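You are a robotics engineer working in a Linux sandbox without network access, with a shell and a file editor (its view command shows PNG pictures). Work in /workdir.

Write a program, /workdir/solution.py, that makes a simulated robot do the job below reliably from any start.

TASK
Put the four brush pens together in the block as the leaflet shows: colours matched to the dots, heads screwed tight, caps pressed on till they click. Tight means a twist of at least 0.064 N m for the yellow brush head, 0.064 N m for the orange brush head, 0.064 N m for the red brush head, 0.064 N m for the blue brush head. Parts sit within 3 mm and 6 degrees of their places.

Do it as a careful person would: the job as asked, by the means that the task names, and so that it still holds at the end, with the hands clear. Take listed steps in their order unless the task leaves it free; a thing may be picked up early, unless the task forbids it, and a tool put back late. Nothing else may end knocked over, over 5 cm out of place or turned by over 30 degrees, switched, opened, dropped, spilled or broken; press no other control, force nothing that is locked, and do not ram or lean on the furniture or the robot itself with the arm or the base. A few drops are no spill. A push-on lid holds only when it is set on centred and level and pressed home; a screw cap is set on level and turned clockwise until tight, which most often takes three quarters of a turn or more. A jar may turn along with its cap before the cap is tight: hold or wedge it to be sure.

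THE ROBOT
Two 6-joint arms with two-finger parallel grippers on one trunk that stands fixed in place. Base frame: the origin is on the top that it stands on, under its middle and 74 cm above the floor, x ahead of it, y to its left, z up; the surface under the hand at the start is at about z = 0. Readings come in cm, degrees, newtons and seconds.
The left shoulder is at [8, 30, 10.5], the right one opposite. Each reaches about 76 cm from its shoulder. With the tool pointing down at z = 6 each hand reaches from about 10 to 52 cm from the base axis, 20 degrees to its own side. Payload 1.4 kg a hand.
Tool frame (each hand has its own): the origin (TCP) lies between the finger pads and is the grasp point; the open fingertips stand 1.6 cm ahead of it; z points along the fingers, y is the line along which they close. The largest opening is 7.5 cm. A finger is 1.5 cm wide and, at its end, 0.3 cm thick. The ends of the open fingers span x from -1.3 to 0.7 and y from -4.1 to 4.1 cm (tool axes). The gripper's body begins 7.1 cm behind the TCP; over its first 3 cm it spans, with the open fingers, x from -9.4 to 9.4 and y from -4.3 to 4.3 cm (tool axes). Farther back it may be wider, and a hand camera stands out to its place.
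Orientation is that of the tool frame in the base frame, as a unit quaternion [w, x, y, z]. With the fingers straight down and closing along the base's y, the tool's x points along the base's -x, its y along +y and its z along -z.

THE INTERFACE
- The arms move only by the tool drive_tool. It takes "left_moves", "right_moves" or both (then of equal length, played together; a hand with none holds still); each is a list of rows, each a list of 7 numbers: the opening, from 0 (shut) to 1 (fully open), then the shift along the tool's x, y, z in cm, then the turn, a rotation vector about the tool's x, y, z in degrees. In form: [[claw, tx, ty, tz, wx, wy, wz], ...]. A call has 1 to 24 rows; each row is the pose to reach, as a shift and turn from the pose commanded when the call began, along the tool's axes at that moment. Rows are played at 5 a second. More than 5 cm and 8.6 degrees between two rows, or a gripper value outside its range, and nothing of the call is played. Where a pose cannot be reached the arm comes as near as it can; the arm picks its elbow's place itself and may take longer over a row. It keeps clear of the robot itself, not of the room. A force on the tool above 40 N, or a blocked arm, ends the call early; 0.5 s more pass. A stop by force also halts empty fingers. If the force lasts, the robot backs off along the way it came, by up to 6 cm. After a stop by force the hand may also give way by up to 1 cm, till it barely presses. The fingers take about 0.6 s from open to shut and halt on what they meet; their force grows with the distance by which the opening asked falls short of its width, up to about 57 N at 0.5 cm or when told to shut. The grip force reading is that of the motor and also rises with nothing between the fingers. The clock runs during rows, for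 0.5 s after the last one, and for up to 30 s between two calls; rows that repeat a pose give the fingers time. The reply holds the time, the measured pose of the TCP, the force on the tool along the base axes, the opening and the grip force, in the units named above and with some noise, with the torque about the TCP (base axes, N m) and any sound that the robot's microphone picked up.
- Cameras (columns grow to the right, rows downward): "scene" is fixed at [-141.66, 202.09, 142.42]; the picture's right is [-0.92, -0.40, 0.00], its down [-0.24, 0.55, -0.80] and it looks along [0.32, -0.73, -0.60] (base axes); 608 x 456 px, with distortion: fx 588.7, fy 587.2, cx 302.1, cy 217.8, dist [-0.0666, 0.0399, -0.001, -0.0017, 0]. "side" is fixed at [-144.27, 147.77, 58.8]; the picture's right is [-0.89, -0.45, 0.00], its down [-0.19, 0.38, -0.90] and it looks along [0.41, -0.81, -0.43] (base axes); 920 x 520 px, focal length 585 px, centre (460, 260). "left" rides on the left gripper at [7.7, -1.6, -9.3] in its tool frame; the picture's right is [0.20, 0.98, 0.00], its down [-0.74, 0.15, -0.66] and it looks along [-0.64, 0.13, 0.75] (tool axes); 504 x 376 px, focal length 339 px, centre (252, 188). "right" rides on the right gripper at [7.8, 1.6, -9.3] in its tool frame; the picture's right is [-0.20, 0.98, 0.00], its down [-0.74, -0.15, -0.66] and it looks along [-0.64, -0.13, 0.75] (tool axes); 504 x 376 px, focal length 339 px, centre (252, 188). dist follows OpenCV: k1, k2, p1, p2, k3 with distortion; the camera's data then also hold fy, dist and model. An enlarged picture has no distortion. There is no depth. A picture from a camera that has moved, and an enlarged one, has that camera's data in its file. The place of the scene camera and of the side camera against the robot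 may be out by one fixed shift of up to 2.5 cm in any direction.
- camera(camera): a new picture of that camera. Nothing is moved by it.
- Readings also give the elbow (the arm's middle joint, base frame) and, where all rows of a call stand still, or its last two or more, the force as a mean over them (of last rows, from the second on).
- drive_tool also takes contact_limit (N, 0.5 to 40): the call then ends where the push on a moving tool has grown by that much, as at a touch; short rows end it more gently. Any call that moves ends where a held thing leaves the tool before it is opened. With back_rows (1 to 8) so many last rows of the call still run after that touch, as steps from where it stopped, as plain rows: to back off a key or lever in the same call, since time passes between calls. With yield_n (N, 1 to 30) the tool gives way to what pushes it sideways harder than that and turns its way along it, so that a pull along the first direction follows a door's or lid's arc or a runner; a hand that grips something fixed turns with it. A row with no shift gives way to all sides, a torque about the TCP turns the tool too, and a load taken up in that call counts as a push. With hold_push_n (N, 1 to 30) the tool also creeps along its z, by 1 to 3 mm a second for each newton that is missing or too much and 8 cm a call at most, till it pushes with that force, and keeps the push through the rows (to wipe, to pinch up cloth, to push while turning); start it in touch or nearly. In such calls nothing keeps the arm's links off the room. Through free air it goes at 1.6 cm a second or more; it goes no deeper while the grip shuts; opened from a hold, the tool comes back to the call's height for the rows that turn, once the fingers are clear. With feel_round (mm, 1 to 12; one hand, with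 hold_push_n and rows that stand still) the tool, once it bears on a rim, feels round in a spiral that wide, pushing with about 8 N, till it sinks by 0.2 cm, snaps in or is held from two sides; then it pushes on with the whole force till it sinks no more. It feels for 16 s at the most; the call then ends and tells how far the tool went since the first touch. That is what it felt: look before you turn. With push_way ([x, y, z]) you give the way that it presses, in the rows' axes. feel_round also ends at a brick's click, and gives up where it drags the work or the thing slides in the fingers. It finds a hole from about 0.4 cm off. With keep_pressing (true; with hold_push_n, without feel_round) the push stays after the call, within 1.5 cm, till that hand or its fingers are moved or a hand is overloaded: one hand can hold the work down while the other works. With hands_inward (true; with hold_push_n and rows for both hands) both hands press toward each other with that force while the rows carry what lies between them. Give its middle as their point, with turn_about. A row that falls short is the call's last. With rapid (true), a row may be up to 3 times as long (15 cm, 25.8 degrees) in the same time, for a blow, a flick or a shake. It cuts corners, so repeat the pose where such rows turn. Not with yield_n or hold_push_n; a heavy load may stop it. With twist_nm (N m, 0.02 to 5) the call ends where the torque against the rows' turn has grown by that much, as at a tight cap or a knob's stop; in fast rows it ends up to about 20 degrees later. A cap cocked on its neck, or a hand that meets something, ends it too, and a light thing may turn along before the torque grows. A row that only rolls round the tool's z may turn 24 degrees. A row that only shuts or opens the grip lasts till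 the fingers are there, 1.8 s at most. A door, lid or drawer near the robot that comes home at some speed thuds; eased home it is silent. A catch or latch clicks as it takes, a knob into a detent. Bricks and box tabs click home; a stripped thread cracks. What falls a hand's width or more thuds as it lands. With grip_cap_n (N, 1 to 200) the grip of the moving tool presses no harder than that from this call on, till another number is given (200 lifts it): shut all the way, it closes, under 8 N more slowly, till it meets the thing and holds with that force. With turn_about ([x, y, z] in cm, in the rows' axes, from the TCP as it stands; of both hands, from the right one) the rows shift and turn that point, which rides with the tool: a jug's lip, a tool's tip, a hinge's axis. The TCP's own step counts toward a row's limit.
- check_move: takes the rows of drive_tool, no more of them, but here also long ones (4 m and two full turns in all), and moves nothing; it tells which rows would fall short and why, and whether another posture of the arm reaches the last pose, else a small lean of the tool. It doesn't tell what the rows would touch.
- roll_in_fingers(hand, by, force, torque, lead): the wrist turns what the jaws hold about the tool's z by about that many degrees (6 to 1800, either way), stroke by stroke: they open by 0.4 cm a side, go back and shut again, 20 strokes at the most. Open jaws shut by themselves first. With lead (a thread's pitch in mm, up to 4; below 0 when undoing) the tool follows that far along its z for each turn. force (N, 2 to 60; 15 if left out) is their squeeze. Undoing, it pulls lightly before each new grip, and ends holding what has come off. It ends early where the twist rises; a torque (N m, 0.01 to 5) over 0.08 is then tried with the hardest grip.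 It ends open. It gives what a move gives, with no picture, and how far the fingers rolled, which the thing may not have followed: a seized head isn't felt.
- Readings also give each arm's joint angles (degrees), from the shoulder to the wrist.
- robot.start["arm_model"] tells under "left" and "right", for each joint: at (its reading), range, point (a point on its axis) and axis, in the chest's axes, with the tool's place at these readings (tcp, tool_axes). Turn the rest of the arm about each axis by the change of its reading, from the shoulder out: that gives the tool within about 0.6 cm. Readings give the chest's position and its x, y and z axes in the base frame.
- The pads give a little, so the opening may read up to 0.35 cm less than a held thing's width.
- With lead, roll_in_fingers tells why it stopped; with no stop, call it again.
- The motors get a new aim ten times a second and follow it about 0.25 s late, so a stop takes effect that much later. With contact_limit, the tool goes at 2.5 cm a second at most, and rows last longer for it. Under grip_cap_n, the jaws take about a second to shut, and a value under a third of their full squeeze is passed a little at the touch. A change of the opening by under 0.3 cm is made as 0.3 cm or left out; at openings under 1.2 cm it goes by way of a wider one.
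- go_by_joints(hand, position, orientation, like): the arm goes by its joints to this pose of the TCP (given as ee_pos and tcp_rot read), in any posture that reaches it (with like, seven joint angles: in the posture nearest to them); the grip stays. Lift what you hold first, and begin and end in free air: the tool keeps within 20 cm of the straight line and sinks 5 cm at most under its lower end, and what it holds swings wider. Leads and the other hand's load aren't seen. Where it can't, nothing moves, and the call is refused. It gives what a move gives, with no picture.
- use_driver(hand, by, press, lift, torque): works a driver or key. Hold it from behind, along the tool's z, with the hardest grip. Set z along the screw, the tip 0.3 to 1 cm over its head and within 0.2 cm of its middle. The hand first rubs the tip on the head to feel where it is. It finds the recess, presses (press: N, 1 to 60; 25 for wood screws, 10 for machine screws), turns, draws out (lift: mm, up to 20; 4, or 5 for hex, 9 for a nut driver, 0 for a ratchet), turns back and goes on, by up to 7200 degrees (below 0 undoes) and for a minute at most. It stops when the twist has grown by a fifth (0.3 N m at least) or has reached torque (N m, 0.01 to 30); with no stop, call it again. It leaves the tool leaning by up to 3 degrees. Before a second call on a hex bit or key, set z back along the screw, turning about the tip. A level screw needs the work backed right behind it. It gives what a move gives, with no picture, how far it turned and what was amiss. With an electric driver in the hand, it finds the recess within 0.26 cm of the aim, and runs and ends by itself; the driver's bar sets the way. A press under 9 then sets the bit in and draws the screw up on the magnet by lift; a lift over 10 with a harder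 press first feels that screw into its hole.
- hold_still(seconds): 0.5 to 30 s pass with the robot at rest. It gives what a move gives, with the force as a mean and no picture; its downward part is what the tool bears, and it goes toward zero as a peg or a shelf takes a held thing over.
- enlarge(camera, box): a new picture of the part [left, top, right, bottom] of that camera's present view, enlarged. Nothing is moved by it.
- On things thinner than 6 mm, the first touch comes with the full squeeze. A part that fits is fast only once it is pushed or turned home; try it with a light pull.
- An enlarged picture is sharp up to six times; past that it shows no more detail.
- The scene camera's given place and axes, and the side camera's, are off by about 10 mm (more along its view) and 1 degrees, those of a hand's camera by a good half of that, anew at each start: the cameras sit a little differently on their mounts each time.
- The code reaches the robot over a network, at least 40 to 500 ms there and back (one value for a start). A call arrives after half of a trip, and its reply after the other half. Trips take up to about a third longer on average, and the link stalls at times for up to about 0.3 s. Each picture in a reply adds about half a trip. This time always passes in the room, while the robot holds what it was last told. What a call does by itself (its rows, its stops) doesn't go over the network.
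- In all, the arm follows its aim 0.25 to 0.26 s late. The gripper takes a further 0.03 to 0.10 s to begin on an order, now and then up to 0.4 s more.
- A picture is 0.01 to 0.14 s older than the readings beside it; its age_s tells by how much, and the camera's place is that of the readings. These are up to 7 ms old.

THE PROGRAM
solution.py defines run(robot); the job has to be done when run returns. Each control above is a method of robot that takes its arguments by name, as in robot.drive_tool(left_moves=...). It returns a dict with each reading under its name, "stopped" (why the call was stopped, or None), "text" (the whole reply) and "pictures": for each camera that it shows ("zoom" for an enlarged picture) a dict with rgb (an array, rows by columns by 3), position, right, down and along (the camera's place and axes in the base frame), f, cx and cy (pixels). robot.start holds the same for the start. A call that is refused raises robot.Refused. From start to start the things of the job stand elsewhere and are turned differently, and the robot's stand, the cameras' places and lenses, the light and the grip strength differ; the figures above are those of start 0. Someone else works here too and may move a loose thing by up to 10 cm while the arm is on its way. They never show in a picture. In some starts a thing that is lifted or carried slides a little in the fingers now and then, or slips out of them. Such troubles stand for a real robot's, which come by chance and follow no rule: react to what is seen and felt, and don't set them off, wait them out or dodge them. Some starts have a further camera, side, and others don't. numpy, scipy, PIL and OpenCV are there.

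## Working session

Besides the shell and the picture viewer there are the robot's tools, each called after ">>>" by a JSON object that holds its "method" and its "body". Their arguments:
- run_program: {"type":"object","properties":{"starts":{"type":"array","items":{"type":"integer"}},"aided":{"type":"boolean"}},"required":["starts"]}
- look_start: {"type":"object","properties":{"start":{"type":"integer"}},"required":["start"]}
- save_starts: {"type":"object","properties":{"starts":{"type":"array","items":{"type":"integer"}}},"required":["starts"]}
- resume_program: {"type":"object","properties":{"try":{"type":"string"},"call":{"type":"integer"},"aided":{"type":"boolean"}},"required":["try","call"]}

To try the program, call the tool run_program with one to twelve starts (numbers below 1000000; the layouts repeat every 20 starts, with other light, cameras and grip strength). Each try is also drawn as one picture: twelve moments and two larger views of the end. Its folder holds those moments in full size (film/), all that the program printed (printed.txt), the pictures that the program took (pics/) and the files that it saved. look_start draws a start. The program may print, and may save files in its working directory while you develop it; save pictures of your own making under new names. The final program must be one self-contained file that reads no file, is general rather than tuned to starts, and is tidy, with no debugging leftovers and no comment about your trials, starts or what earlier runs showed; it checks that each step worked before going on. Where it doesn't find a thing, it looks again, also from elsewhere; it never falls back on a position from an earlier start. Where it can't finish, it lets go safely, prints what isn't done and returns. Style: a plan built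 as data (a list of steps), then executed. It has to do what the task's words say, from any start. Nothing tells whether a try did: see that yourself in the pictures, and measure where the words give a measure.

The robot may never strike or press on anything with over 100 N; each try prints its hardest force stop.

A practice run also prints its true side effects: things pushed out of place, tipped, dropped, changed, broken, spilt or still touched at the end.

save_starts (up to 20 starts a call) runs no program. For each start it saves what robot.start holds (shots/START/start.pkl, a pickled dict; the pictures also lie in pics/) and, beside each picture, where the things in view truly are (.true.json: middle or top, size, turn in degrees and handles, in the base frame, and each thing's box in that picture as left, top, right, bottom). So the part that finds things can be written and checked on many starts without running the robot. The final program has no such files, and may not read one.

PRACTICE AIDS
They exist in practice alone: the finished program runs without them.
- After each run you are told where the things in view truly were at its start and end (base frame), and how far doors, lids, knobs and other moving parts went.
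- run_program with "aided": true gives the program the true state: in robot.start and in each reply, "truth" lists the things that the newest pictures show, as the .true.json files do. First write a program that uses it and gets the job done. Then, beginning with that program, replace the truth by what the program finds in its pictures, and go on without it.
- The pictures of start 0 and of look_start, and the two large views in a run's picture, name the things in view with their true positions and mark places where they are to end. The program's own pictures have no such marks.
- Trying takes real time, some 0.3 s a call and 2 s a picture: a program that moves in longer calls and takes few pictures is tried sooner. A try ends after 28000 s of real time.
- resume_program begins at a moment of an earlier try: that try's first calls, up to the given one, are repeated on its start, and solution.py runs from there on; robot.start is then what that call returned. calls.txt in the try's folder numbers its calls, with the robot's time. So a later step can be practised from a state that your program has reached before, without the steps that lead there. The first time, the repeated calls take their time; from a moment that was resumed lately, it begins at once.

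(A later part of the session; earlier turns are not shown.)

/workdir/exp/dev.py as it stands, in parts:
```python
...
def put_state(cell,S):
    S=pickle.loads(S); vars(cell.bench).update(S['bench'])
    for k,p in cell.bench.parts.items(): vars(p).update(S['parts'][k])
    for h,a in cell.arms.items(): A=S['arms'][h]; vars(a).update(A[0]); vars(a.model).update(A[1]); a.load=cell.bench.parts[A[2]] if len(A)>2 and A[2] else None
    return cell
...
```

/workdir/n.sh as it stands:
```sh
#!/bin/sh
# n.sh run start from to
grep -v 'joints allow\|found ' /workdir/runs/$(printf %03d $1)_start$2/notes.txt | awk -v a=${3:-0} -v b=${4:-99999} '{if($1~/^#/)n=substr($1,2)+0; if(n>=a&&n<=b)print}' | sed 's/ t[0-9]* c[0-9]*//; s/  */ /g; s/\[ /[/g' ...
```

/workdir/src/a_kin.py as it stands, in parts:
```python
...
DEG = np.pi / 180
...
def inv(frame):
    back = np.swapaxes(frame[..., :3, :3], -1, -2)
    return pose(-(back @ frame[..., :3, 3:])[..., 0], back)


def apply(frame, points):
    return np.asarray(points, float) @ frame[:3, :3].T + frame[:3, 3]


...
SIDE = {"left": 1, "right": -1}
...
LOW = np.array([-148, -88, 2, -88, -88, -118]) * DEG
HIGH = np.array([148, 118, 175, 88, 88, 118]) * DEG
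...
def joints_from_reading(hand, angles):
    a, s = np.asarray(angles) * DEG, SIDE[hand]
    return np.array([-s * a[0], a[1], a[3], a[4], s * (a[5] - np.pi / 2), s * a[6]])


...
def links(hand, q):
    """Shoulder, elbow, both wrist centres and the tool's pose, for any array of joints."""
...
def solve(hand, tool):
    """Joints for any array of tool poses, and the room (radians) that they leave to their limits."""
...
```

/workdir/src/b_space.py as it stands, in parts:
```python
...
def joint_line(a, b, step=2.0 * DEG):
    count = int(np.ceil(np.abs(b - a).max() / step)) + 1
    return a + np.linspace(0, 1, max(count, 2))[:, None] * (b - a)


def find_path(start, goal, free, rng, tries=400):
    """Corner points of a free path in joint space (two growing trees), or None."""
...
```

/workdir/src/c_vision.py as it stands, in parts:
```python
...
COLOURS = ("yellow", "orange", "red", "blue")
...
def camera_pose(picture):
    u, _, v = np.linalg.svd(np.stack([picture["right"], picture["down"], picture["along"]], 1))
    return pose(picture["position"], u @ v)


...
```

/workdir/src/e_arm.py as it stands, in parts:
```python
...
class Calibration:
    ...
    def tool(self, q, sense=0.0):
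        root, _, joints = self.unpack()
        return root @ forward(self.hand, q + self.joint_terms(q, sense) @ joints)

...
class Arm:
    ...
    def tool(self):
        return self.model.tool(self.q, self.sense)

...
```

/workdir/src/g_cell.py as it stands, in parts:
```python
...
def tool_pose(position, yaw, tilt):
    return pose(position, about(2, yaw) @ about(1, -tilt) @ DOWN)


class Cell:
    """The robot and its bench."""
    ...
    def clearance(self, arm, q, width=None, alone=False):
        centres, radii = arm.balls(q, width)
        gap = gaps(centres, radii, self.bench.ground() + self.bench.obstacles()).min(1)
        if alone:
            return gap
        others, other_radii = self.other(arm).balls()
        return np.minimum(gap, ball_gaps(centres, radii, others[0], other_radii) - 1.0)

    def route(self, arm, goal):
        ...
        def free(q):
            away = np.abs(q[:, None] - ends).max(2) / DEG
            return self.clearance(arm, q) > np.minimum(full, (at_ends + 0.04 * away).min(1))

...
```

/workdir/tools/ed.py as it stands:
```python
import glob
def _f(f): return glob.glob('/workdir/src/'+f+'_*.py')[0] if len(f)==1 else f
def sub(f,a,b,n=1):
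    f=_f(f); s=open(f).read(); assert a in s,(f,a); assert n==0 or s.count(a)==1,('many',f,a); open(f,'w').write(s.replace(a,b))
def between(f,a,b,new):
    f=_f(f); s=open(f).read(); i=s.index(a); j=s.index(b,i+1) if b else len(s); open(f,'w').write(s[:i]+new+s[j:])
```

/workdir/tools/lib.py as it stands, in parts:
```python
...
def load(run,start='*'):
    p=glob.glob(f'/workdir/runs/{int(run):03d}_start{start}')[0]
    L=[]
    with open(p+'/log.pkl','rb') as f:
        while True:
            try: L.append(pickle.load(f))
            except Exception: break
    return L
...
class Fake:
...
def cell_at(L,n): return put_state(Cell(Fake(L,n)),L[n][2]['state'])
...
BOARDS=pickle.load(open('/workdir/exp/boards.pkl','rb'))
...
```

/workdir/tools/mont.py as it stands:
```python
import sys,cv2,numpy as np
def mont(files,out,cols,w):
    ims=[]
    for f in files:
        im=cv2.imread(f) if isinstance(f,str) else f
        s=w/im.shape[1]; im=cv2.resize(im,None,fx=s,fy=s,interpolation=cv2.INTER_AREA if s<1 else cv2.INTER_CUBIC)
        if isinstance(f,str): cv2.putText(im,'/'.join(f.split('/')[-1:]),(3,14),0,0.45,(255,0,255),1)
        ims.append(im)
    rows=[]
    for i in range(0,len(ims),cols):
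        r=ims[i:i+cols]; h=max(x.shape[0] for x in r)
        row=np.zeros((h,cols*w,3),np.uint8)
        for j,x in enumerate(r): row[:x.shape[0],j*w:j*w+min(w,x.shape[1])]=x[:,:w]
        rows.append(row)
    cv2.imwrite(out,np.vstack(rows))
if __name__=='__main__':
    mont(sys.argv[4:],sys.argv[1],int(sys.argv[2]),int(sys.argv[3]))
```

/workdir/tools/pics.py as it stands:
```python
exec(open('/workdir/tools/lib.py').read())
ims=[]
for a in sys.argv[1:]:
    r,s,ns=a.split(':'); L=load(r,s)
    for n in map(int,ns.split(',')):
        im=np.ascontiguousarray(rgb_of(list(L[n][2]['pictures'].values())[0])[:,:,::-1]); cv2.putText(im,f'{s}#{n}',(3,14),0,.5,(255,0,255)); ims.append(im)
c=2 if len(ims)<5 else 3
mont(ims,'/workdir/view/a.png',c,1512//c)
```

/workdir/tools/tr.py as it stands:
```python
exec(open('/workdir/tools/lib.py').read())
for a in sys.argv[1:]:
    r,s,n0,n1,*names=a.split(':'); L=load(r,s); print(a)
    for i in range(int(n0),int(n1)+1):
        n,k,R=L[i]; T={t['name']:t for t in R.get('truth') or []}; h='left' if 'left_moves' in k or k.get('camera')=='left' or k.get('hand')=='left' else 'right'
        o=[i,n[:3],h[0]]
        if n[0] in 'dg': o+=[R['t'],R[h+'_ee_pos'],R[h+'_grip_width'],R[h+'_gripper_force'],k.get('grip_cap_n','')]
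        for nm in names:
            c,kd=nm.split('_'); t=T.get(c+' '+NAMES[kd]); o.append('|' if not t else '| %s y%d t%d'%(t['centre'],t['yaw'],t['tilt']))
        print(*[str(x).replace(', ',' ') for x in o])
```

```bash
cd /workdir && ./n.sh 16 7 2225 2283 | grep -v 'lower [34]\.[3-9]'| cut -c1-110;  ./n.sh 16 7 2362 2400 | grep -v 'lower'| cut -c1-110; ./n.sh 16 7 2440 2565 | grep -v 'lower [34]\.[3-9]\|ends'| cut -c1-110; python tools/tr.py 16:7:2262:2264:orange_cap:orange_head:orange_barrel 16:7:2555:2557:red_cap:red_head:red_barrel
```

```text
#2231 pen yellow barrel 0.84 95 [0.12 0.02 -0.01 0.03 0.26 -0.02]
#2233 placed yellow cap err[-0.15 0.15 -0.01] tilt0 0.98 299 [0.04 0.05 0.29]
#2233 STATE
#2233 STEP orange cap None
#2239 inspect try orange cap 0.99 128
#2239 ends orange cap 1 0.66 179 None
#2239 ends orange cap 1 0.60 166 None
#2239 ends orange cap -1 0.59 157 None
#2239 ends orange cap -1 0.47 129 0.09
#2239 sureness 4.15
#2239 inspect orange cap err[-0.06 0.03 -0.02] tilt90 dir1.00 0.99 128
#2239 plan orange cap 0.99 [('right', 0.65)]
#2246 grip orange cap 1.93 [0.29 0.27 0.57] [0.07 -0.02 -0.06] 60.00
#2253 pen orange barrel 0.77 24 [0.15 0.03 0.01 -0.11 0.53 0. ]
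#2253 gauge orange cap 0.48 27 0 [-0.44 -0.07 0.26 -0.12 9.39 -0. ]
#2253 sureness 4.15
#2253 line up orange cap err[0.01 -0.06 0.3 ] tilt1 [0.07 -0. -0.11 -0.36 -9.32 -0.18] 0.00
#2255 pen orange barrel 0.12 3 [0.04 -0.05 -0. 0.15 0.16 0. ]
#2255 gauge orange cap 0.88 46 0 [-0.09 -0.04 0.04 -0.12 1.13 -0. ]
#2255 sureness 4.15
#2255 line up orange cap err[0.1 -0. 0.33] tilt9 [-0.01 -0.12 -0.02 -0.23 -1.35 -0.08] 0.00
#2260 lower 3.05 [-0.02 0.1 0.12] [1.2 3.2 0.7] -1.50
#2261 lower 2.75 [0.06 0.11 0.14] [-0.4 3.4 0.4] -1.50
#2262 lower 2.45 [0.04 0.08 -0.01] [1.1 4.5 0.3] -1.50
#2263 lower 2.15 [-0.02 0.12 0.05] [0.3 3.3 0.1] -1.50
#2264 lower 1.85 [-0.01 0.16 0.01] [1.3 3.5 0.5] -1.50
#2265 lower 1.55 [0.01 0.16 0.13] [-0.3 3.6 1.1] -1.50
#2266 lower 1.25 [0.11 0.17 0.38] [0.3 3.1 3.4] -1.50
#2267 pen orange barrel 0.04 1 [0.01 -0.01 0. 0.33 0.79 0. ]
#2267 gauge orange cap 0.86 48 0 [0.06 -0.03 -0.05 -0.19 -0.31 0. ]
#2267 sureness 4.15
#2267 reached orange cap 0.14 1.55
#2269 pen orange barrel 0.14 3 [0.06 -0.05 0. 0.14 0.2 0. ]
#2269 gauge orange cap 0.91 48 0 [-0.13 -0.01 0.08 -0.33 1.24 -0. ]
#2269 sureness 4.15
#2269 line up orange cap err[0.11 -0. 0.24] tilt10 [0.01 -0.09 -0.43 0.65 -1.09 0.05] 0.00
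#2274 lower 3.05 [-0.03 0.03 -0.18] [0.8 2.2 -0.6] 1.20
#2275 lower 2.75 [-0.04 -0.01 -0.26] [0.4 -0.7 -1.2] 1.20
#2276 lower 2.45 [-0.02 0.09 -0.08] [0.2 2.9 1.3] 1.20
#2277 lower 2.15 [-0.07 0.09 -0.21] [-0.2 4.4 0.5] 1.20
#2278 lower 1.85 [-0.07 0.08 -0.08] [0.8 2.8 1.3] 1.20
#2279 lower 1.55 [0.05 0.1 0.14] [1.2 4.3 2.4] 1.20
#2280 lower 1.25 [0.14 0.1 0.39] [1. 3.9 3.1] 1.20
#2281 pen orange barrel 0.24 5 [0.03 0.02 0. -1.42 1.87 -0. ]
#2281 gauge orange cap 0.88 49 0 [0.09 -0.02 -0.09 -0.23 -1.31 0. ]
#2281 sureness 4.15
#2281 reached orange cap 0.08 1.56
#2283 pen orange barrel 0.00 0 [-0. 0. -0. -0.01 -0.01 -0. ]
#2283 gauge orange cap 0.87 47 0 [-0.13 0.04 0.05 -0.31 0.39 -0. ]
#2283 sureness 4.15
#2283 line up orange cap err[0.15 -0. 0.28] tilt11 [-0.14 -0.04 -0.07 -0.41 0.99 0.01] 0.00
#2365 gauge orange cap 0.76 45 0 [0.43 0.06 0.04 -0.34 -8.17 0. ]
#2367 laid orange cap 0 [-0.11 -0.03 0.64] [-2.6 -13.2 26.3]
#2376 inspect try orange cap 1.00 122
#2376 ends orange cap 1 0.66 164 None
#2376 ends orange cap 1 0.67 175 0.58
#2376 ends orange cap -1 0.51 133 None
#2376 ends orange cap -1 0.46 144 None
#2376 sureness 8.03
#2376 inspect orange cap err[-0.04 0.01 -0.03] tilt90 dir1.00 1.00 122
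#2376 plan orange cap 0.97 [('left', 0.86)]
#2383 grip orange cap 1.96 [0.27 -1.07 1.69] [0.14 -0.21 -0.09] 75.00
#2391 pen orange barrel 0.83 114 [0.13 0.01 -0.03 -0.11 0.45 0.04]
#2391 gauge orange cap 0.65 71 0 [-0.09 0.02 -0.02 0.04 1.63 0. ]
#2391 sureness 8.03
#2391 line up orange cap err[-0.15 -0.02 -0.01] tilt3 [0.16 -0.05 -0.01 0.43 -2.27 0.11] 0.00
#2443 inspect try red cap 0.81 71
#2443 sureness 4.67
#2443 inspect red cap err[-0.04 -0.01 0.05] tilt90 dir1.00 0.81 71
#2443 plan red cap 0.12 [('right', 0.15), ('right', 0.87)]
#2443 roll red cap 0.12 1.26 [0.9 -0.44 -0. ]
#2447 lower 0.90 [-0.04 0.09 -0.22] [3.5 1.1 0.7] 0.30
#2448 lower 0.60 [-0.03 0.05 -0.08] [2.8 0.6 0.3] 0.70
#2449 lower 0.30 [0. 0.05 -0.07] [2.7 1.1 0.2] 0.30
#2450 lower -0.00 [-0.01 -0.06 -0.07] [2.6 1.6 2.3] 0.20
#2451 lower -0.20 [-0.03 -0.05 0.08] [2.4 2.1 4.4] 0.20
#2452 rolled -0.12 [2.11 -1.23 0.08] [-3.5 -1.4 -0.1]
#2459 inspect try red cap 0.91 74
#2459 sureness 4.67
#2459 inspect red cap err[-0.01 0.06 -0.02] tilt90 dir1.00 0.91 74
#2459 plan red cap -0.01 []
#2459 roll red cap -0.01 1.26 [0.9 -0.44 -0. ]
#2463 lower 0.90 [-0.11 0.06 -0.18] [-0.7 -0.3 -0.9] 0.10
#2464 lower 0.60 [-0. 0.02 0.06] [1.7 1.9 -1.3] -0.90
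#2465 lower 0.30 [0.02 0. -0.09] [1.8 0.8 0.8] -1.30
#2466 lower -0.00 [-0.01 0.08 -0.02] [3.1 2.1 3. ] 0.80
#2467 lower -0.20 [-0.06 0.11 0.14] [2.6 1.5 5.9] 0.80
#2468 rolled -0.06 [1.98 -1.06 -0.01] [-3.3 -0.5 -0.8]
#2475 inspect try red cap 0.80 78
#2475 sureness 4.67
#2475 inspect red cap err[0. 0.04 0. ] tilt90 dir1.00 0.80 78
#2475 plan red cap -0.00 []
#2475 roll red cap -0.00 1.26 [0.9 -0.44 -0. ]
#2479 lower 0.90 [0.02 0.14 -0.24] [1.9 1.4 0.4] 0.20
#2480 lower 0.60 [-0.03 0.05 -0.15] [2.7 1.1 0.2] 0.40
#2481 lower 0.30 [-0.01 0.04 -0.01] [2. 1.4 -0.1] 0.20
#2482 lower -0.00 [-0. 0.04 -0.01] [2.3 1.5 0.5] -0.10
#2483 lower -0.20 [-0. 0.03 0.14] [3.2 2. 3.7] -0.10
#2484 rolled -0.06 [2.02 -1.24 0.12] [-3.4 -1.7 -0.7]
#2491 inspect try red cap 0.83 68
#2491 sureness 4.67
#2491 inspect red cap err[0.05 0.12 -0.08] tilt90 dir1.00 0.83 68
#2491 plan red cap 0.10 [('right', 0.09), ('right', 0.87)]
#2495 TROUBLE the fingers met something on their way to the red cap
#2500 inspect try red cap 0.99 94
#2500 sureness 4.67
#2500 inspect red cap err[-0.01 0.04 0.01] tilt90 dir1.00 0.99 94
#2500 plan red cap -0.01 []
#2500 roll red cap -0.01 1.22 [0.9 -0.44 -0. ]
#2504 lower 0.90 [-0.06 0.16 -0.15] [1.7 2.3 -0.2] 0.00
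#2505 lower 0.60 [-0.1 0.03 -0.25] [4.2 2.5 -0.1] -0.20
#2506 lower 0.30 [-0. 0.02 -0.08] [3.6 1.6 0. ] -0.10
#2507 lower -0.00 [-0. 0.01 -0.02] [3.6 1.2 1.2] 0.00
#2508 lower -0.20 [-0.03 0.08 0.15] [2.5 1.5 3.1] 0.00
#2509 rolled -0.05 [2.11 -1.08 0.17] [-3. -1.8 -1.3]
#2516 inspect try red cap 0.90 66
#2516 sureness 4.67
#2516 inspect red cap err[0.02 0.1 -0.05] tilt90 dir1.00 0.90 66
#2516 plan red cap 0.07 [('right', 0.08), ('right', 0.81)]
#2516 roll red cap 0.07 1.23 [0.9 -0.43 -0. ]
#2520 lower 0.90 [-0. 0.26 0.12] [-0.1 -0.2 0.6] 1.10
#2521 lower 0.60 [0.02 0.14 -0.02] [-0.1 -0.5 0.6] 0.60
#2522 lower 0.30 [-0.02 -0.02 -0.25] [0.9 1.7 0.4] 0.60
#2523 lower -0.00 [0.02 -0.05 0.01] [-3.9 -1.3 -0.7] 0.40
#2524 lower -0.20 [-0.02 0.04 0.13] [4.3 2.4 6. ] 0.40
#2525 rolled -0.07 [1.9 -1.06 -0.06] [-3.6 -0.6 -0.9]
#2532 inspect try red cap 0.84 109
#2532 sureness 4.67
#2532 inspect red cap err[0.01 0.01 -0.01] tilt90 dir1.00 0.84 109
#2532 plan red cap 0.74 [('right', 0.58)]
#2540 grip red cap 1.96 [0.3 0.06 0.09] [0.01 0.06 -0.03] 90.00
#2547 pen red barrel 0.69 117 [-0.12 -0.15 -0.04 0.27 -0.24 -0.01]
#2547 gauge red cap 0.84 108 0 [-0.01 -0.03 -0.05 0.09 0.25 0. ]
#2547 sureness 4.67
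#2547 line up red cap err[-0.06 0. 0. ] tilt0 [0.2 -0.13 -0.05 -0.08 0.08 0.22] 0.00
#2552 lower 3.05 [0.05 -0.03 -0.04] [0.3 0.2 1.9] 1.60
#2553 lower 2.75 [-0.03 0.07 -0.14] [0.2 -0.9 0.9] 1.60
#2554 lower 2.45 [-0.02 0.12 -0.09] [-1.2 -0.2 2.3] 1.60
#2555 lower 2.15 [-0.05 0.15 0.01] [0.4 -0.4 0.6] 1.60
#2556 lower 1.85 [-0.09 0.05 -0.06] [0. -0.4 0.7] 1.60
#2557 lower 1.55 [-0.11 0.11 -0.05] [0.7 0.4 1.4] 1.60
#2558 lower 1.25 [-0.06 0.09 -0.06] [0.4 0.1 0.8] 1.60
#2559 lower 0.95 [-0.06 0.18 0.24] [0.6 -0.8 1.2] 1.60
#2560 lower 0.65 [0. 0.22 0.5 ] [0.1 -0.8 2.5] 1.60
#2562 pen red barrel 0.72 128 [-0.01 -0.1 -0.07 0.3 -0.42 -0.01]
#2562 gauge red cap 0.78 83 0 [0.02 -0.04 0.03 -0.1 -0.98 0. ]
#2562 sureness 4.67
#2562 reached red cap 0.23 1.24
#2565 pen red barrel 0.70 124 [-0.14 -0.12 0.02 0.6 -0.09 -0.01]
#2565 gauge red cap 0.84 107 0 [-0.05 -0.03 -0.06 -0.09 0.74 -0. ]
#2565 sureness 4.67
#2565 line up red cap err[-0.06 -0.04 0.05] tilt0 [0.06 -0.19 0.07 0.02 0.56 0.29] 0.00
16:7:2262:2264:orange_cap:orange_head:orange_barrel
2262 dri r 4752.8 [33.93 14.97 17.91] 1.85 15.8  | [35.1 15.2 16.8] y102 t10 | [35.1 15.0 13.0] y115 t0 | [35.2 15.0 6.4] y-97 t0
2263 dri r 4754.1 [33.87 15.02 17.67] 1.85 15.4  | [35.1 15.2 16.6] y102 t10 | [35.1 15.0 13.0] y115 t1 | [35.1 15.0 6.4] y-97 t1
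2264 dri r 4755.4 [33.87 15.07 17.33] 1.85 15.0  | [35.1 15.2 16.2] y102 t10 | [35.1 15.0 13.0] y116 t1 | [35.1 15.0 6.4] y-97 t1
16:7:2555:2557:red_cap:red_head:red_barrel
2555 dri r 5248.8 [32.96 9.23 18.88] 1.96 17.8  | [34.3 9.4 16.9] y-173 t0 | [34.6 9.4 13.0] y57 t0 | [34.6 9.4 6.4] y-98 t0
2556 dri r 5250.0 [32.92 9.14 18.51] 1.96 17.2  | [34.3 9.3 16.5] y-173 t0 | [34.6 9.4 13.0] y57 t0 | [34.6 9.4 6.4] y-98 t0
2557 dri r 5251.3 [32.89 9.21 18.23] 1.96 17.5  | [34.3 9.4 16.3] y-173 t0 | [34.6 9.4 13.0] y57 t0 | [34.6 9.4 6.4] y-98 t0
```

```bash
cd /workdir && cat > /tmp/b.py <<'E'
exec(open('/workdir/tools/lib.py').read())
for s in (0,5,6,7):
    L=load(16,s); last={}
    if s==0: print([t['name'] for t in L[0][2]['truth'] if not t['name'].startswith(COLOURS)])
    for i,(n,k,R) in enumerate(L):
        for t in R.get('truth') or []:
            if not t['name'].startswith(COLOURS) or (s==7 and t['name']=='red brush cap' and i<2540):
                v=(t.get('centre') or t.get('top'),t.get('yaw'))
                if t['name'] not in last or np.abs(np.subtract(last[t['name']][0],v[0])).max()>.11: print(s,i,t['name'],v,end='; '); last[t['name']]=v
    print()
E
python /tmp/b.py; python tools/pics.py 16:7:2253,2255,2455,2458
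```

```text
['pen block']
0 0 pen block ([31.5, -2.8, 2.9], -85.0); 0 4 fox picture ([24.7, 43.3, -13.2], -85.0); 0 1323 pen leaflet ([58.7, 0.4, 13.3], -84.0); 0 1461 brown mailer front wall ([27.8, -27.2, -20.3], None); 

6 6 pen block ([31.6, 9.0, 2.9], -88.0); 6 35 pen leaflet ([60.2, 4.6, 13.3], -88.0); 6 47 pen board ([31.6, 9.0, 2.2], -88.0); 6 241 framing board ([32.6, 39.1, -19.0], -88.0); 
7 0 red brush cap ([43.9, -11.7, 1.9], 154.0); 7 2525 red brush cap ([45.1, -12.3, 1.9], 154.0); Traceback (most recent call last):
  File "/workdir/tools/pics.py", line 6, in <module>
    im=np.ascontiguousarray(rgb_of(list(L[n][2]['pictures'].values())[0])[:,:,::-1]); cv2.putText(im,f'{s}#{n}',(3,14),0,.5,(255,0,255)); ims.append(im)
                                   ~~~~~~~~~~~~~~~~~~~~~~~~~~~~~~~~~~^^^
IndexError: list index out of range
```

```bash
cd /workdir && ls runs/016_start7 | head -40 | tr '\n' ' '; sed -n '2250,2256p;2453,2460p' runs/016_start7/calls.txt | cut -c1-80; python tools/tr.py 16:7:60:60:blue_barrel 16:7:80:80:blue_barrel 16:7:130:130:blue_barrel 16:7:250:250:blue_barrel:red_barrel:yellow_barrel 16:7:2500:2500:blue_barrel:red_barrel:yellow_barrel 16:7:2450:2454:red_cap; grep -h block shots/7/pics/*.true.json | head -3; python - <<'E'
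import json,glob
for s in (0,5,7):
    for f in glob.glob(f'/workdir/shots/{s}/pics/*.true.json'):
        J=json.load(open(f)); J=J if isinstance(J,list) else J.get('things',J)
        print(s,f[-20:],[t['name'] for t in J if not t['name'].startswith(('red','blue','yellow','orange'))])
E
```

```text
calls.txt film film.png log.pkl notes.txt pics printed.txt solution.py state162.pkl state1765.pkl state1931.pkl state202.pkl state2043.pkl state2128.pkl state2233.pkl state239.pkl state2437.pkl state2707.pkl state313.pkl state394.pkl state44.pkl state460.pkl state559.pkl state702.pkl state86.pkl 2250 4736.4 s drive_tool
2251 4738.4 s drive_tool
2252 4739.9 s drive_tool
2253 4740.4 s camera
2254 4742.9 s drive_tool
2255 4743.3 s camera
2256 4745.1 s drive_tool
2453 5046.5 s drive_tool
2454 5047.6 s drive_tool
2455 5049.1 s drive_tool
2456 5051.0 s drive_tool
2457 5051.3 s camera
2458 5055.0 s drive_tool
2459 5055.3 s camera
2460 5063.0 s drive_tool
16:7:60:60:blue_barrel
60 cam r | [34.1 3.9 10.1] y-95 t1
16:7:80:80:blue_barrel
80 dri l 172.6 [33.29 2.87 10.57] 1.71 34.8  | [34.1 3.9 6.4] y-94 t0
16:7:130:130:blue_barrel
130 dri l 245.8 [34.27 8.93 14.68] 1.75 22.3  | [34.1 3.9 6.4] y-94 t0
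16:7:250:250:blue_barrel:red_barrel:yellow_barrel
250 dri l 417.3 [39.47 -14.02 15.78] 1.05 28.7  | [34.1 3.9 6.4] y-94 t0 | [34.5 9.5 6.4] y-94 t0 | [35.4 20.6 6.4] y-95 t0
16:7:2500:2500:blue_barrel:red_barrel:yellow_barrel
2500 cam r | [34.1 3.8 6.4] y-97 t0 | [34.6 9.4 6.4] y-98 t0 | [35.7 20.5 6.4] y-96 t0
16:7:2450:2454:red_cap
2450 dri r 5040.5 [43.33 -11.33 4.46] 0.0 46.0  | [44.0 -11.8 1.9] y154 t90
2451 dri r 5041.8 [43.31 -11.31 4.41] 0.0 45.8  | [44.0 -11.8 1.9] y154 t90
2452 dri r 5045.3 [45.57 -12.72 4.59] 0.0 46.3  | [44.0 -11.8 1.9] y154 t90
2453 dri r 5046.5 [45.65 -12.74 6.0] 0.0 46.5  | [44.0 -11.8 1.9] y154 t90
2454 dri r 5047.6 [45.53 -12.76 6.44] 0.0 46.2  | [44.0 -11.8 1.9] y154 t90
0 s/000_side.true.json ['pen block']
0 /000_scene.true.json ['pen block']
0 /000_right.true.json ['pen block']
0 s/000_left.true.json ['pen block']
5 s/000_side.true.json []
5 /000_scene.true.json []
5 /000_right.true.json []
5 s/000_left.true.json []
7 s/000_side.true.json []
7 /000_scene.true.json []
7 /000_right.true.json []
7 s/000_left.true.json []
```

```bash
cd /workdir && cat > /tmp/r.py <<'E'
exec(open('/workdir/tools/lib.py').read())
import time
for s,n,h in ((0,566,'left'),(0,1063,'left'),(0,1498,'right'),(5,684,'right'),(5,1412,'right'),(6,884,'right'),(6,2058,'right')):
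    L=load(16,s)
    while 'state' not in L[n][2]: n-=1
    c=cell_at(L,n); pickle.dump(L[n][2]['state'],open(f'/tmp/st{s}_{n}.pkl','wb'))
    for hand,arm in c.arms.items():
        sd=SIDE[hand]; goal=solve(hand, tool_pose((25, 38 * sd, 21), 20 * sd * DEG, 25 * DEG))[0]
        t=time.time(); p=c.route(arm,goal)
        print(s,n,hand,hand==h,arm.tool[:3,3],(arm.q/DEG).round(),c.clearance(arm,np.array([arm.aim,goal])),c.clearance(arm,np.array([arm.aim,goal]),alone=True),p and len(p),'%.1f'%(time.time()-t))
E
python /tmp/r.py
```

```text
0 566 left True [ 29.57 -12.28  14.13] [-82.  37.  79.  56.  61. -99.] [1.78 5.  ] [1.78 5.  ] None 1.4
0 566 right False [ 23.71 -38.65  21.15] [-23. -24. 105.  75.   1.   3.] [5. 5.] [5. 5.] 2 0.0
0 1063 left True [30.93  7.96 13.32] [-21. -28. 153. -14. -46. -19.] [1.75 5.  ] [1.75 5.  ] 3 0.4
0 1063 right False [ 19.84 -10.86  15.68] [ 24. -41. 144.  29.  45. -15.] [2.66 5.  ] [2.66 5.  ] 2 0.0
0 1497 left False [26.86 36.93 20.3 ] [ 25. -25. 106.  73.  -3.  -3.] [5. 5.] [5. 5.] 2 0.0
0 1497 right True [28.74  5.32 17.45] [ 78.  27.  75.  76. -43.  91.] [1.75 5.  ] [1.75 5.  ] None 1.6
5 684 left False [25.65 36.73 20.68] [ 23. -24. 104.  75.  -1.  -3.] [5. 5.] [5. 5.] 2 0.0
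5 684 right True [31.68  4.21 14.07] [ 78.  40.  73.  77. -59.  78.] [1.78 5.  ] [1.78 5.  ] None 1.3
5 1411 left False [25.46 36.79 20.89] [ 24. -24. 104.  76.  -2.  -3.] [3.77 3.77] [5. 5.] 2 0.0
5 1411 right True [32.72 14.6  16.25] [ 79.  48.  53.  67. -59. 104.] [1.69 5.  ] [1.69 5.  ] None 1.5
6 884 left False [23.93 39.36 20.87] [ 24. -24. 104.  75.  -2.  -3.] [5. 5.] [5. 5.] 2 0.0
6 884 right True [28.19  8.04 13.99] [ 81.  35.  82.  68. -61.  82.] [1.58 5.  ] [1.58 5.  ] None 1.3
6 2057 left False [27.1  26.41 20.55] [ 36. -11. 139.  78. -77.  68.] [3.46 5.  ] [5. 5.] 2 0.0
6 2057 right True [28.82 16.79 16.76] [ 74.  13. 105.  -6. -40. -18.] [1.75 5.  ] [1.75 5.  ] 3 1.2
```

```bash
cd /workdir && python - <<'E'
import sys; sys.path.insert(0,'tools')
from ed import *
between('b','def find_path',None,'''def find_path(start, goal, free, rng):
    """Corner points of a free path in joint space (two growing trees), or None."""
    def clear(a, b):
        line = joint_line(a, b)
        return free(line[::5]).all() and free(line).all()

    def samples(count):
        centres = start + rng.uniform(-0.5, 1.5, (count, 1)).clip(0, 1) * (goal - start)
        scatter = rng.normal((0, -15, 0, -10, 0, 0), (22, 18, 22, 30, 28, 28), (count, 6)) * DEG
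        q = np.clip(centres + scatter * rng.uniform(0.15, 1.5, (count, 1)), LOW + 6 * DEG, HIGH - 6 * DEG)
        q = q[(q[:, 2] > 32 * DEG) & free(q)]
        return q[np.argsort(np.linalg.norm(q - start, axis=1) + np.linalg.norm(q - goal, axis=1))]

    if clear(start, goal):
        return [start, goal]
    trees = ([[start]], [[goal]])
    for sample in itertools.chain.from_iterable(samples(120) for _ in range(4)):
        grown = []
        for tree in trees:
            nearest = sorted(tree[1:], key=lambda path: np.abs(path[-1] - sample).max())[:2]
            grown.append(next((path + [sample] for path in tree[:1] + nearest if clear(path[-1], sample)), None))
            if grown[-1]:
                tree.append(grown[-1])
        if all(grown):
            return grown[0] + grown[1][-2::-1]
    return None
''')
E
cat > /tmp/r.py <<'E'
exec(open('/workdir/tools/lib.py').read())
import time
for f in sorted(glob.glob('/tmp/st?_*.pkl')):
    c=put_state(Cell(Fake(None,0)),pickle.load(open(f,'rb')))
    for hand,arm in c.arms.items():
        sd=SIDE[hand]; goal=solve(hand, tool_pose((25, 38 * sd, 21), 20 * sd * DEG, 25 * DEG))[0]
        t=time.time(); p=[c.route(arm,goal) for _ in range(6)]
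        if any(x is None or len(x)>2 for x in p): print(f,hand,[x and len(x) for x in p],'%.1f'%((time.time()-t)/6))
E
python /tmp/r.py
```

```text
/tmp/st0_1063.pkl left [3, 3, 3, 3, 4, 3] 0.1
/tmp/st0_1497.pkl right [3, 4, 3, 4, 3, 4] 0.2
/tmp/st0_566.pkl left [3, 3, 3, 3, 4, 5] 0.2
/tmp/st5_1411.pkl right [3, 4, 3, 4, 3, 4] 0.3
/tmp/st5_684.pkl right [3, 3, 3, 3, 4, 4] 0.3
/tmp/st6_2057.pkl right [3, 3, 3, 3, 3, 3] 0.3
/tmp/st6_884.pkl right [3, 3, 3, 4, 3, 3] 0.6
```

```bash
cd /workdir && cat > /tmp/w.py <<'E'
exec(open('/workdir/tools/lib.py').read())
L=load(16,0)
for n in (1407,1417,1419,1425,1453):
    R=L[n][2]; q=joints_from_reading('right',R['right_joint angles']); print(n,(q/DEG).round(),[x.round() for x in links('right',q)[:4]],R['right_ee_pos'],R['stopped'][:110])
ims=[]
for s in (0,5,7,12):
    S=pickle.load(open(f'/workdir/shots/{s}/start.pkl','rb')); P=S['pictures']['scene']; im=cv2.resize(np.ascontiguousarray(P['rgb'][:,:,::-1]),None,fx=3,fy=3,interpolation=cv2.INTER_CUBIC)
    def pr(p):
        v=apply(inv(camera_pose(P)),p); return tuple(((v[:2]/v[2]*P['f']+[P['cx'],P['cy']])*3).astype(int))
    for y,c in ((-65,(0,0,255)),(-73,(0,255,0))): cv2.line(im,pr([-20,y,0]),pr([70,y,0]),c)
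    cv2.line(im,pr([-3,0,0]),pr([-3,0,70]),(255,0,0))
    u,v=pr([20,-10,20]); ims.append(cv2.getRectSubPix(im,(756,600),(float(u),float(v))))
mont(ims,'/workdir/view/a.png',2,756)
E
python /tmp/w.py
```

```text
1407 [ -39.   34.   72.   51.   18. -101.] [array([  8., -31.,  10.]), array([ 19., -41.,  32.]), array([ 39., -56.,  31.]), array([ 41., -58.,  25.])] [51.51, -55.09, 11.43] stopped in row 6 (right hand): the arm was blocked (forearm on something outside); the commanded pose is now t
1417 [-39.  34.  83.  31.  14. -27.] [array([  8., -31.,  10.]), array([ 19., -41.,  32.]), array([ 38., -56.,  26.]), array([ 41., -59.,  20.])] [48.41, -56.84, 4.61] stopped in row 2 (right hand): the arm was blocked (forearm on something outside); the commanded pose is now t
1419 [-38.  37.  75.  39.  14. -40.] [array([  8., -31.,  10.]), array([ 20., -41.,  31.]), array([ 40., -56.,  28.]), array([ 43., -58.,  21.])] [50.37, -55.93, 5.99] stopped in row 5 (right hand): the arm was blocked; the commanded pose is now the measured one
1425 [-36.  44.  61.  53.   3. -61.] [array([  8., -31.,  10.]), array([ 22., -42.,  30.]), array([ 43., -56.,  30.]), array([ 45., -58.,  23.])] [51.65, -56.97, 6.77] stopped in row 9 (right hand): the arm was blocked (forearm on something outside); the commanded pose is now t
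1453 [-38.  37.  71.  49.   6. -41.] [array([  8., -31.,  10.]), array([ 20., -41.,  32.]), array([ 40., -56.,  30.]), array([ 42., -58.,  23.])] [47.52, -56.56, 6.66] stopped in row 12 (right hand): the arm was blocked; the commanded pose is now the measured one
```

View /workdir/view/a.png

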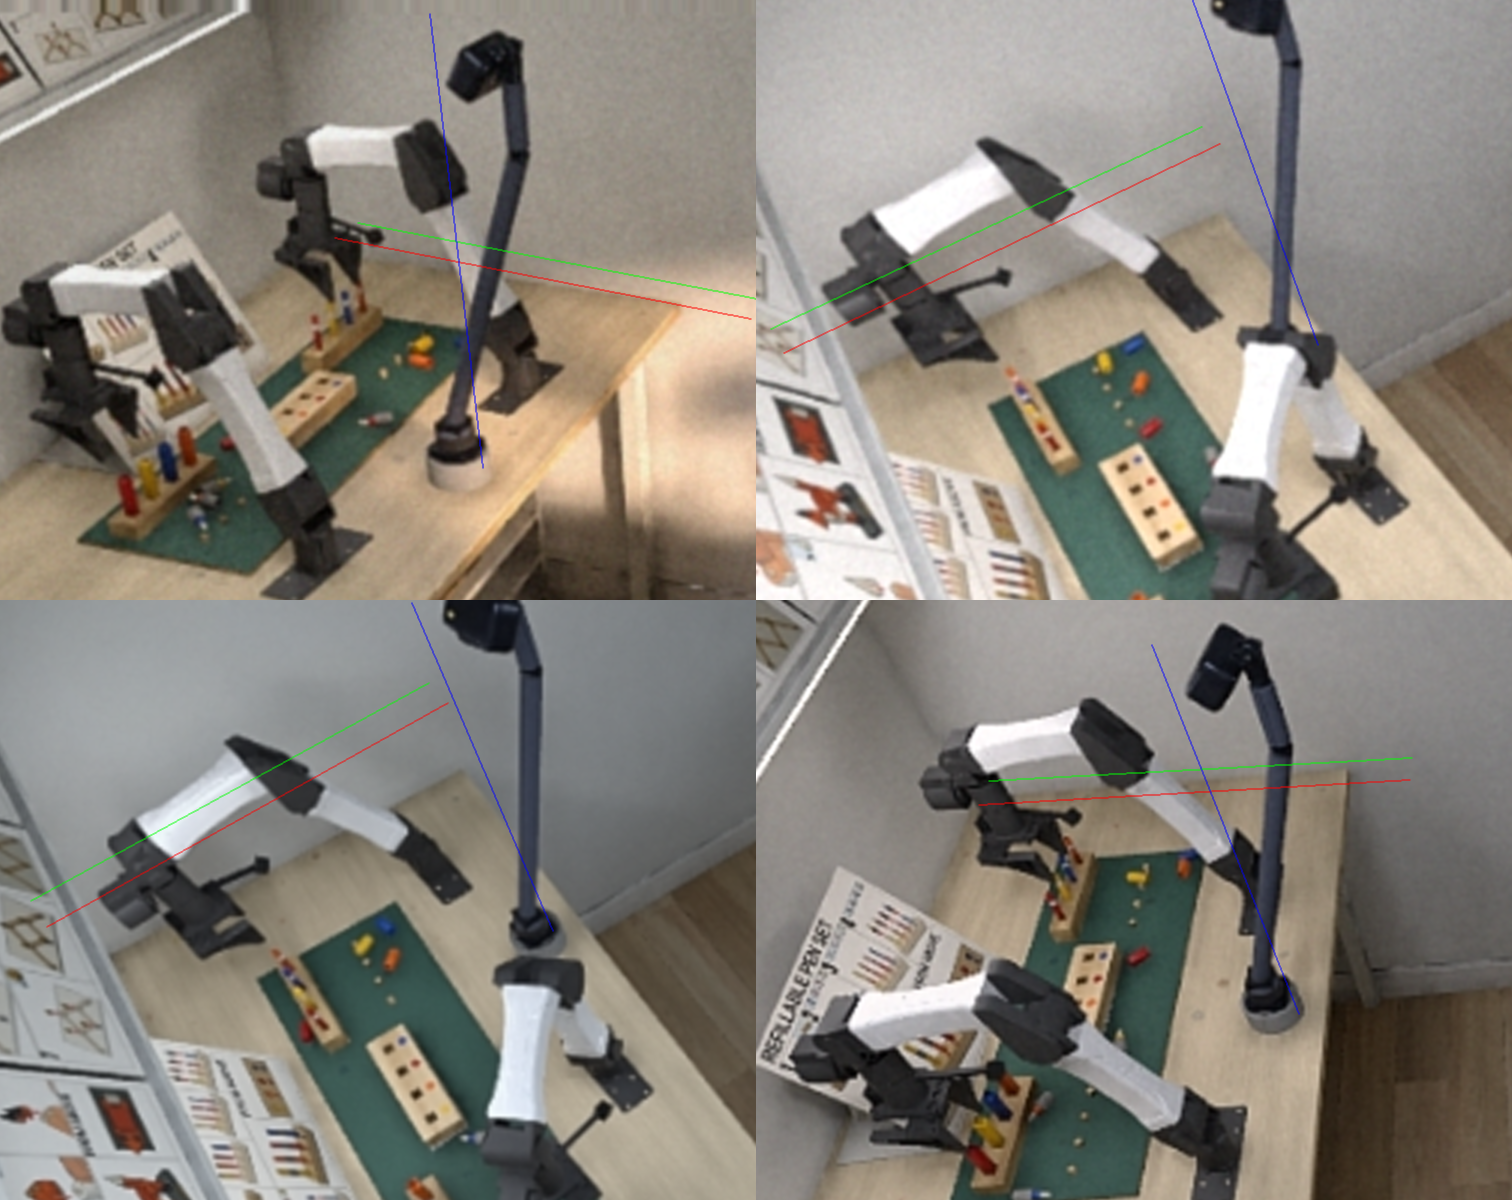

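```bash
cd /workdir && cat > /tmp/w.py <<'E'
exec(open('/workdir/tools/lib.py').read())
ims=[]
for s in range(20):
    S=pickle.load(open(f'/workdir/shots/{s}/start.pkl','rb')); P=S['pictures']['scene']; B=BOARDS[s]
    X,Y=np.meshgrid(np.arange(50,-50,-1/3),np.arange(-85,15,1/3)); W=apply(B,np.stack([X,Y,0*X],-1).reshape(-1,3))
    K=np.array([[P['f'],0,P['cx']],[0,P.get('fy',P['f']),P['cy']],[0,0,1]]); uv=cv2.projectPoints(apply(inv(camera_pose(P)),W),np.zeros(3),np.zeros(3),K,np.array(P.get('dist') or [0]*5,float))[0].reshape(*X.shape,2).astype(np.float32)
    im=cv2.remap(np.ascontiguousarray(P['rgb'][:,:,::-1]),uv,None,cv2.INTER_CUBIC)
    for y,c in ((-56,(0,0,255)),(-62,(0,255,0)),(-68,(255,0,0))):
        for x in range(0,300,20): cv2.line(im,(x,3*(y+85)),(x+6,3*(y+85)),c)
    cv2.putText(im,'%d y%.0f'%(s,B[1,3]),(3,14),0,.5,(255,0,255)); ims.append(im)
mont(ims,'/workdir/view/a.png',5,300)
E
python /tmp/w.py
```

```text
Traceback (most recent call last):
  File "/tmp/w.py", line 6, in <module>
    K=np.array([[P['f'],0,P['cx']],[0,P.get('fy',P['f']),P['cy']],[0,0,1]]); uv=cv2.projectPoints(apply(inv(camera_pose(P)),W),np.zeros(3),np.zeros(3),K,np.array(P.get('dist') or [0]*5,float))[0].reshape(*X.shape,2).astype(np.float32)
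                                                                                                                                                                  ^^^^^^^^^^^^^^^^^^^^^^
ValueError: The truth value of an array with more than one element is ambiguous. Use a.any() or a.all()
```

View /workdir/view/a.png

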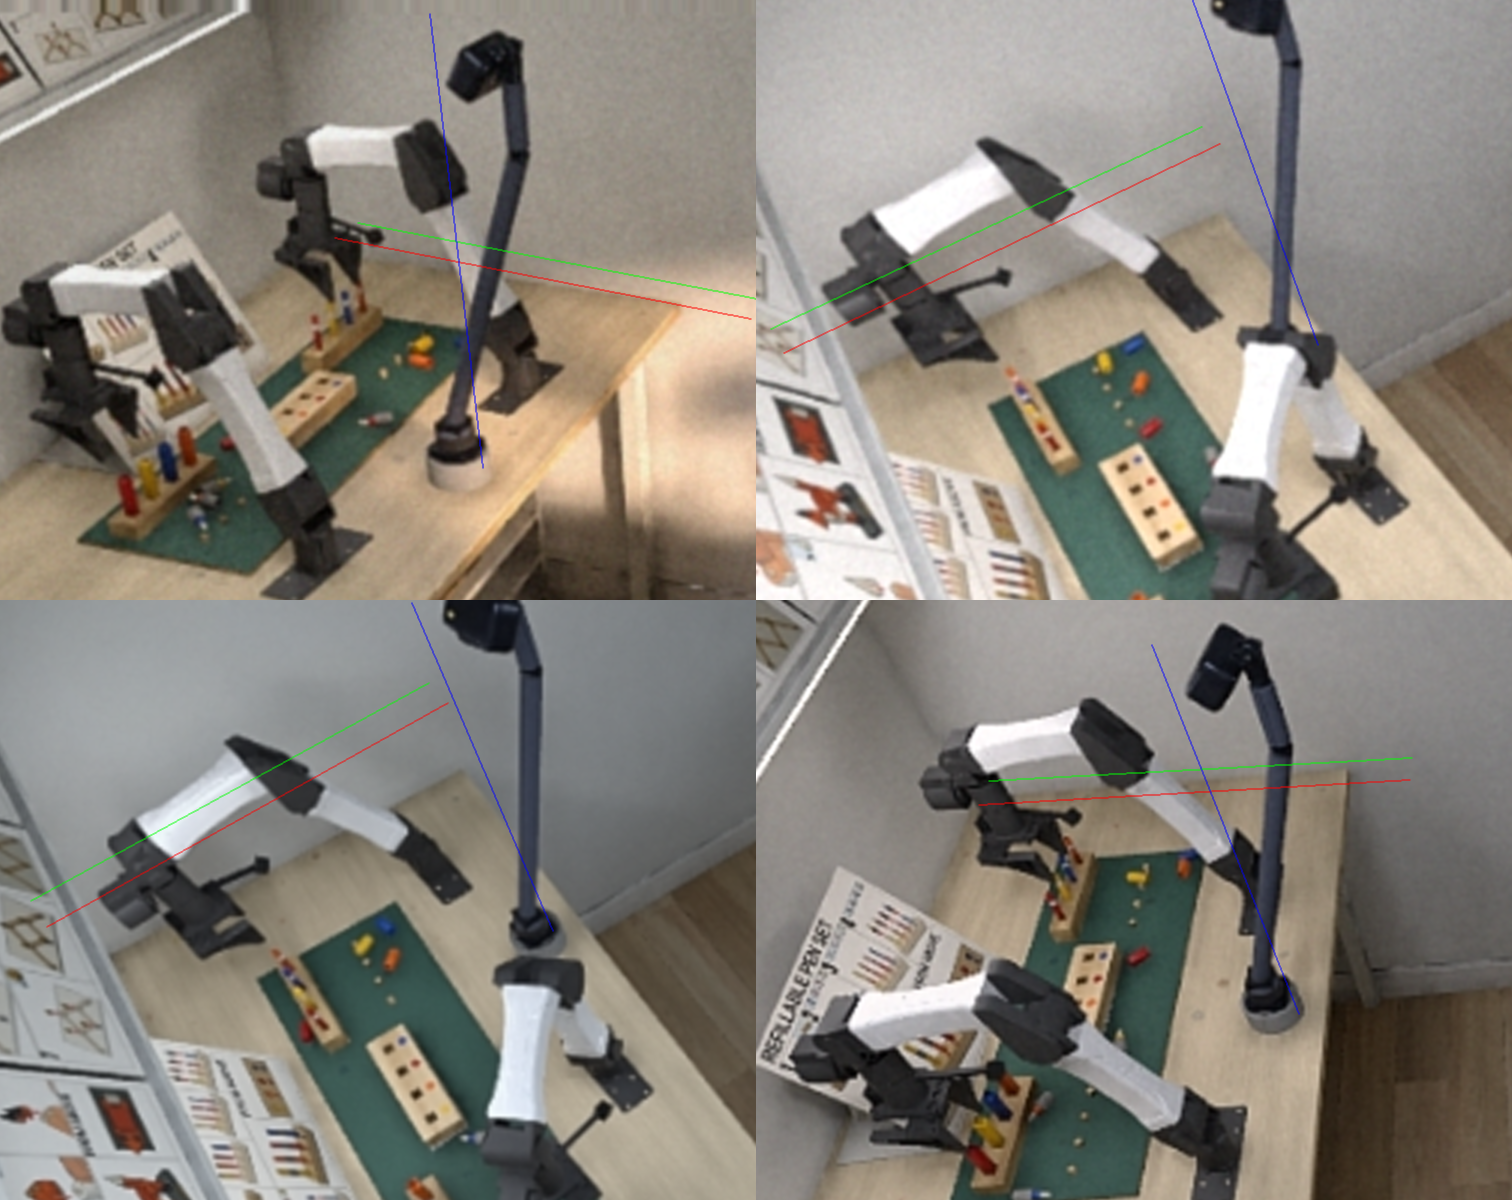

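```bash
cd /workdir && sed -i "s/P.get('dist') or \[0\]\*5/P.get('dist',[0]*5)/" /tmp/w.py && python /tmp/w.py && echo ok
```

```text
ok
```

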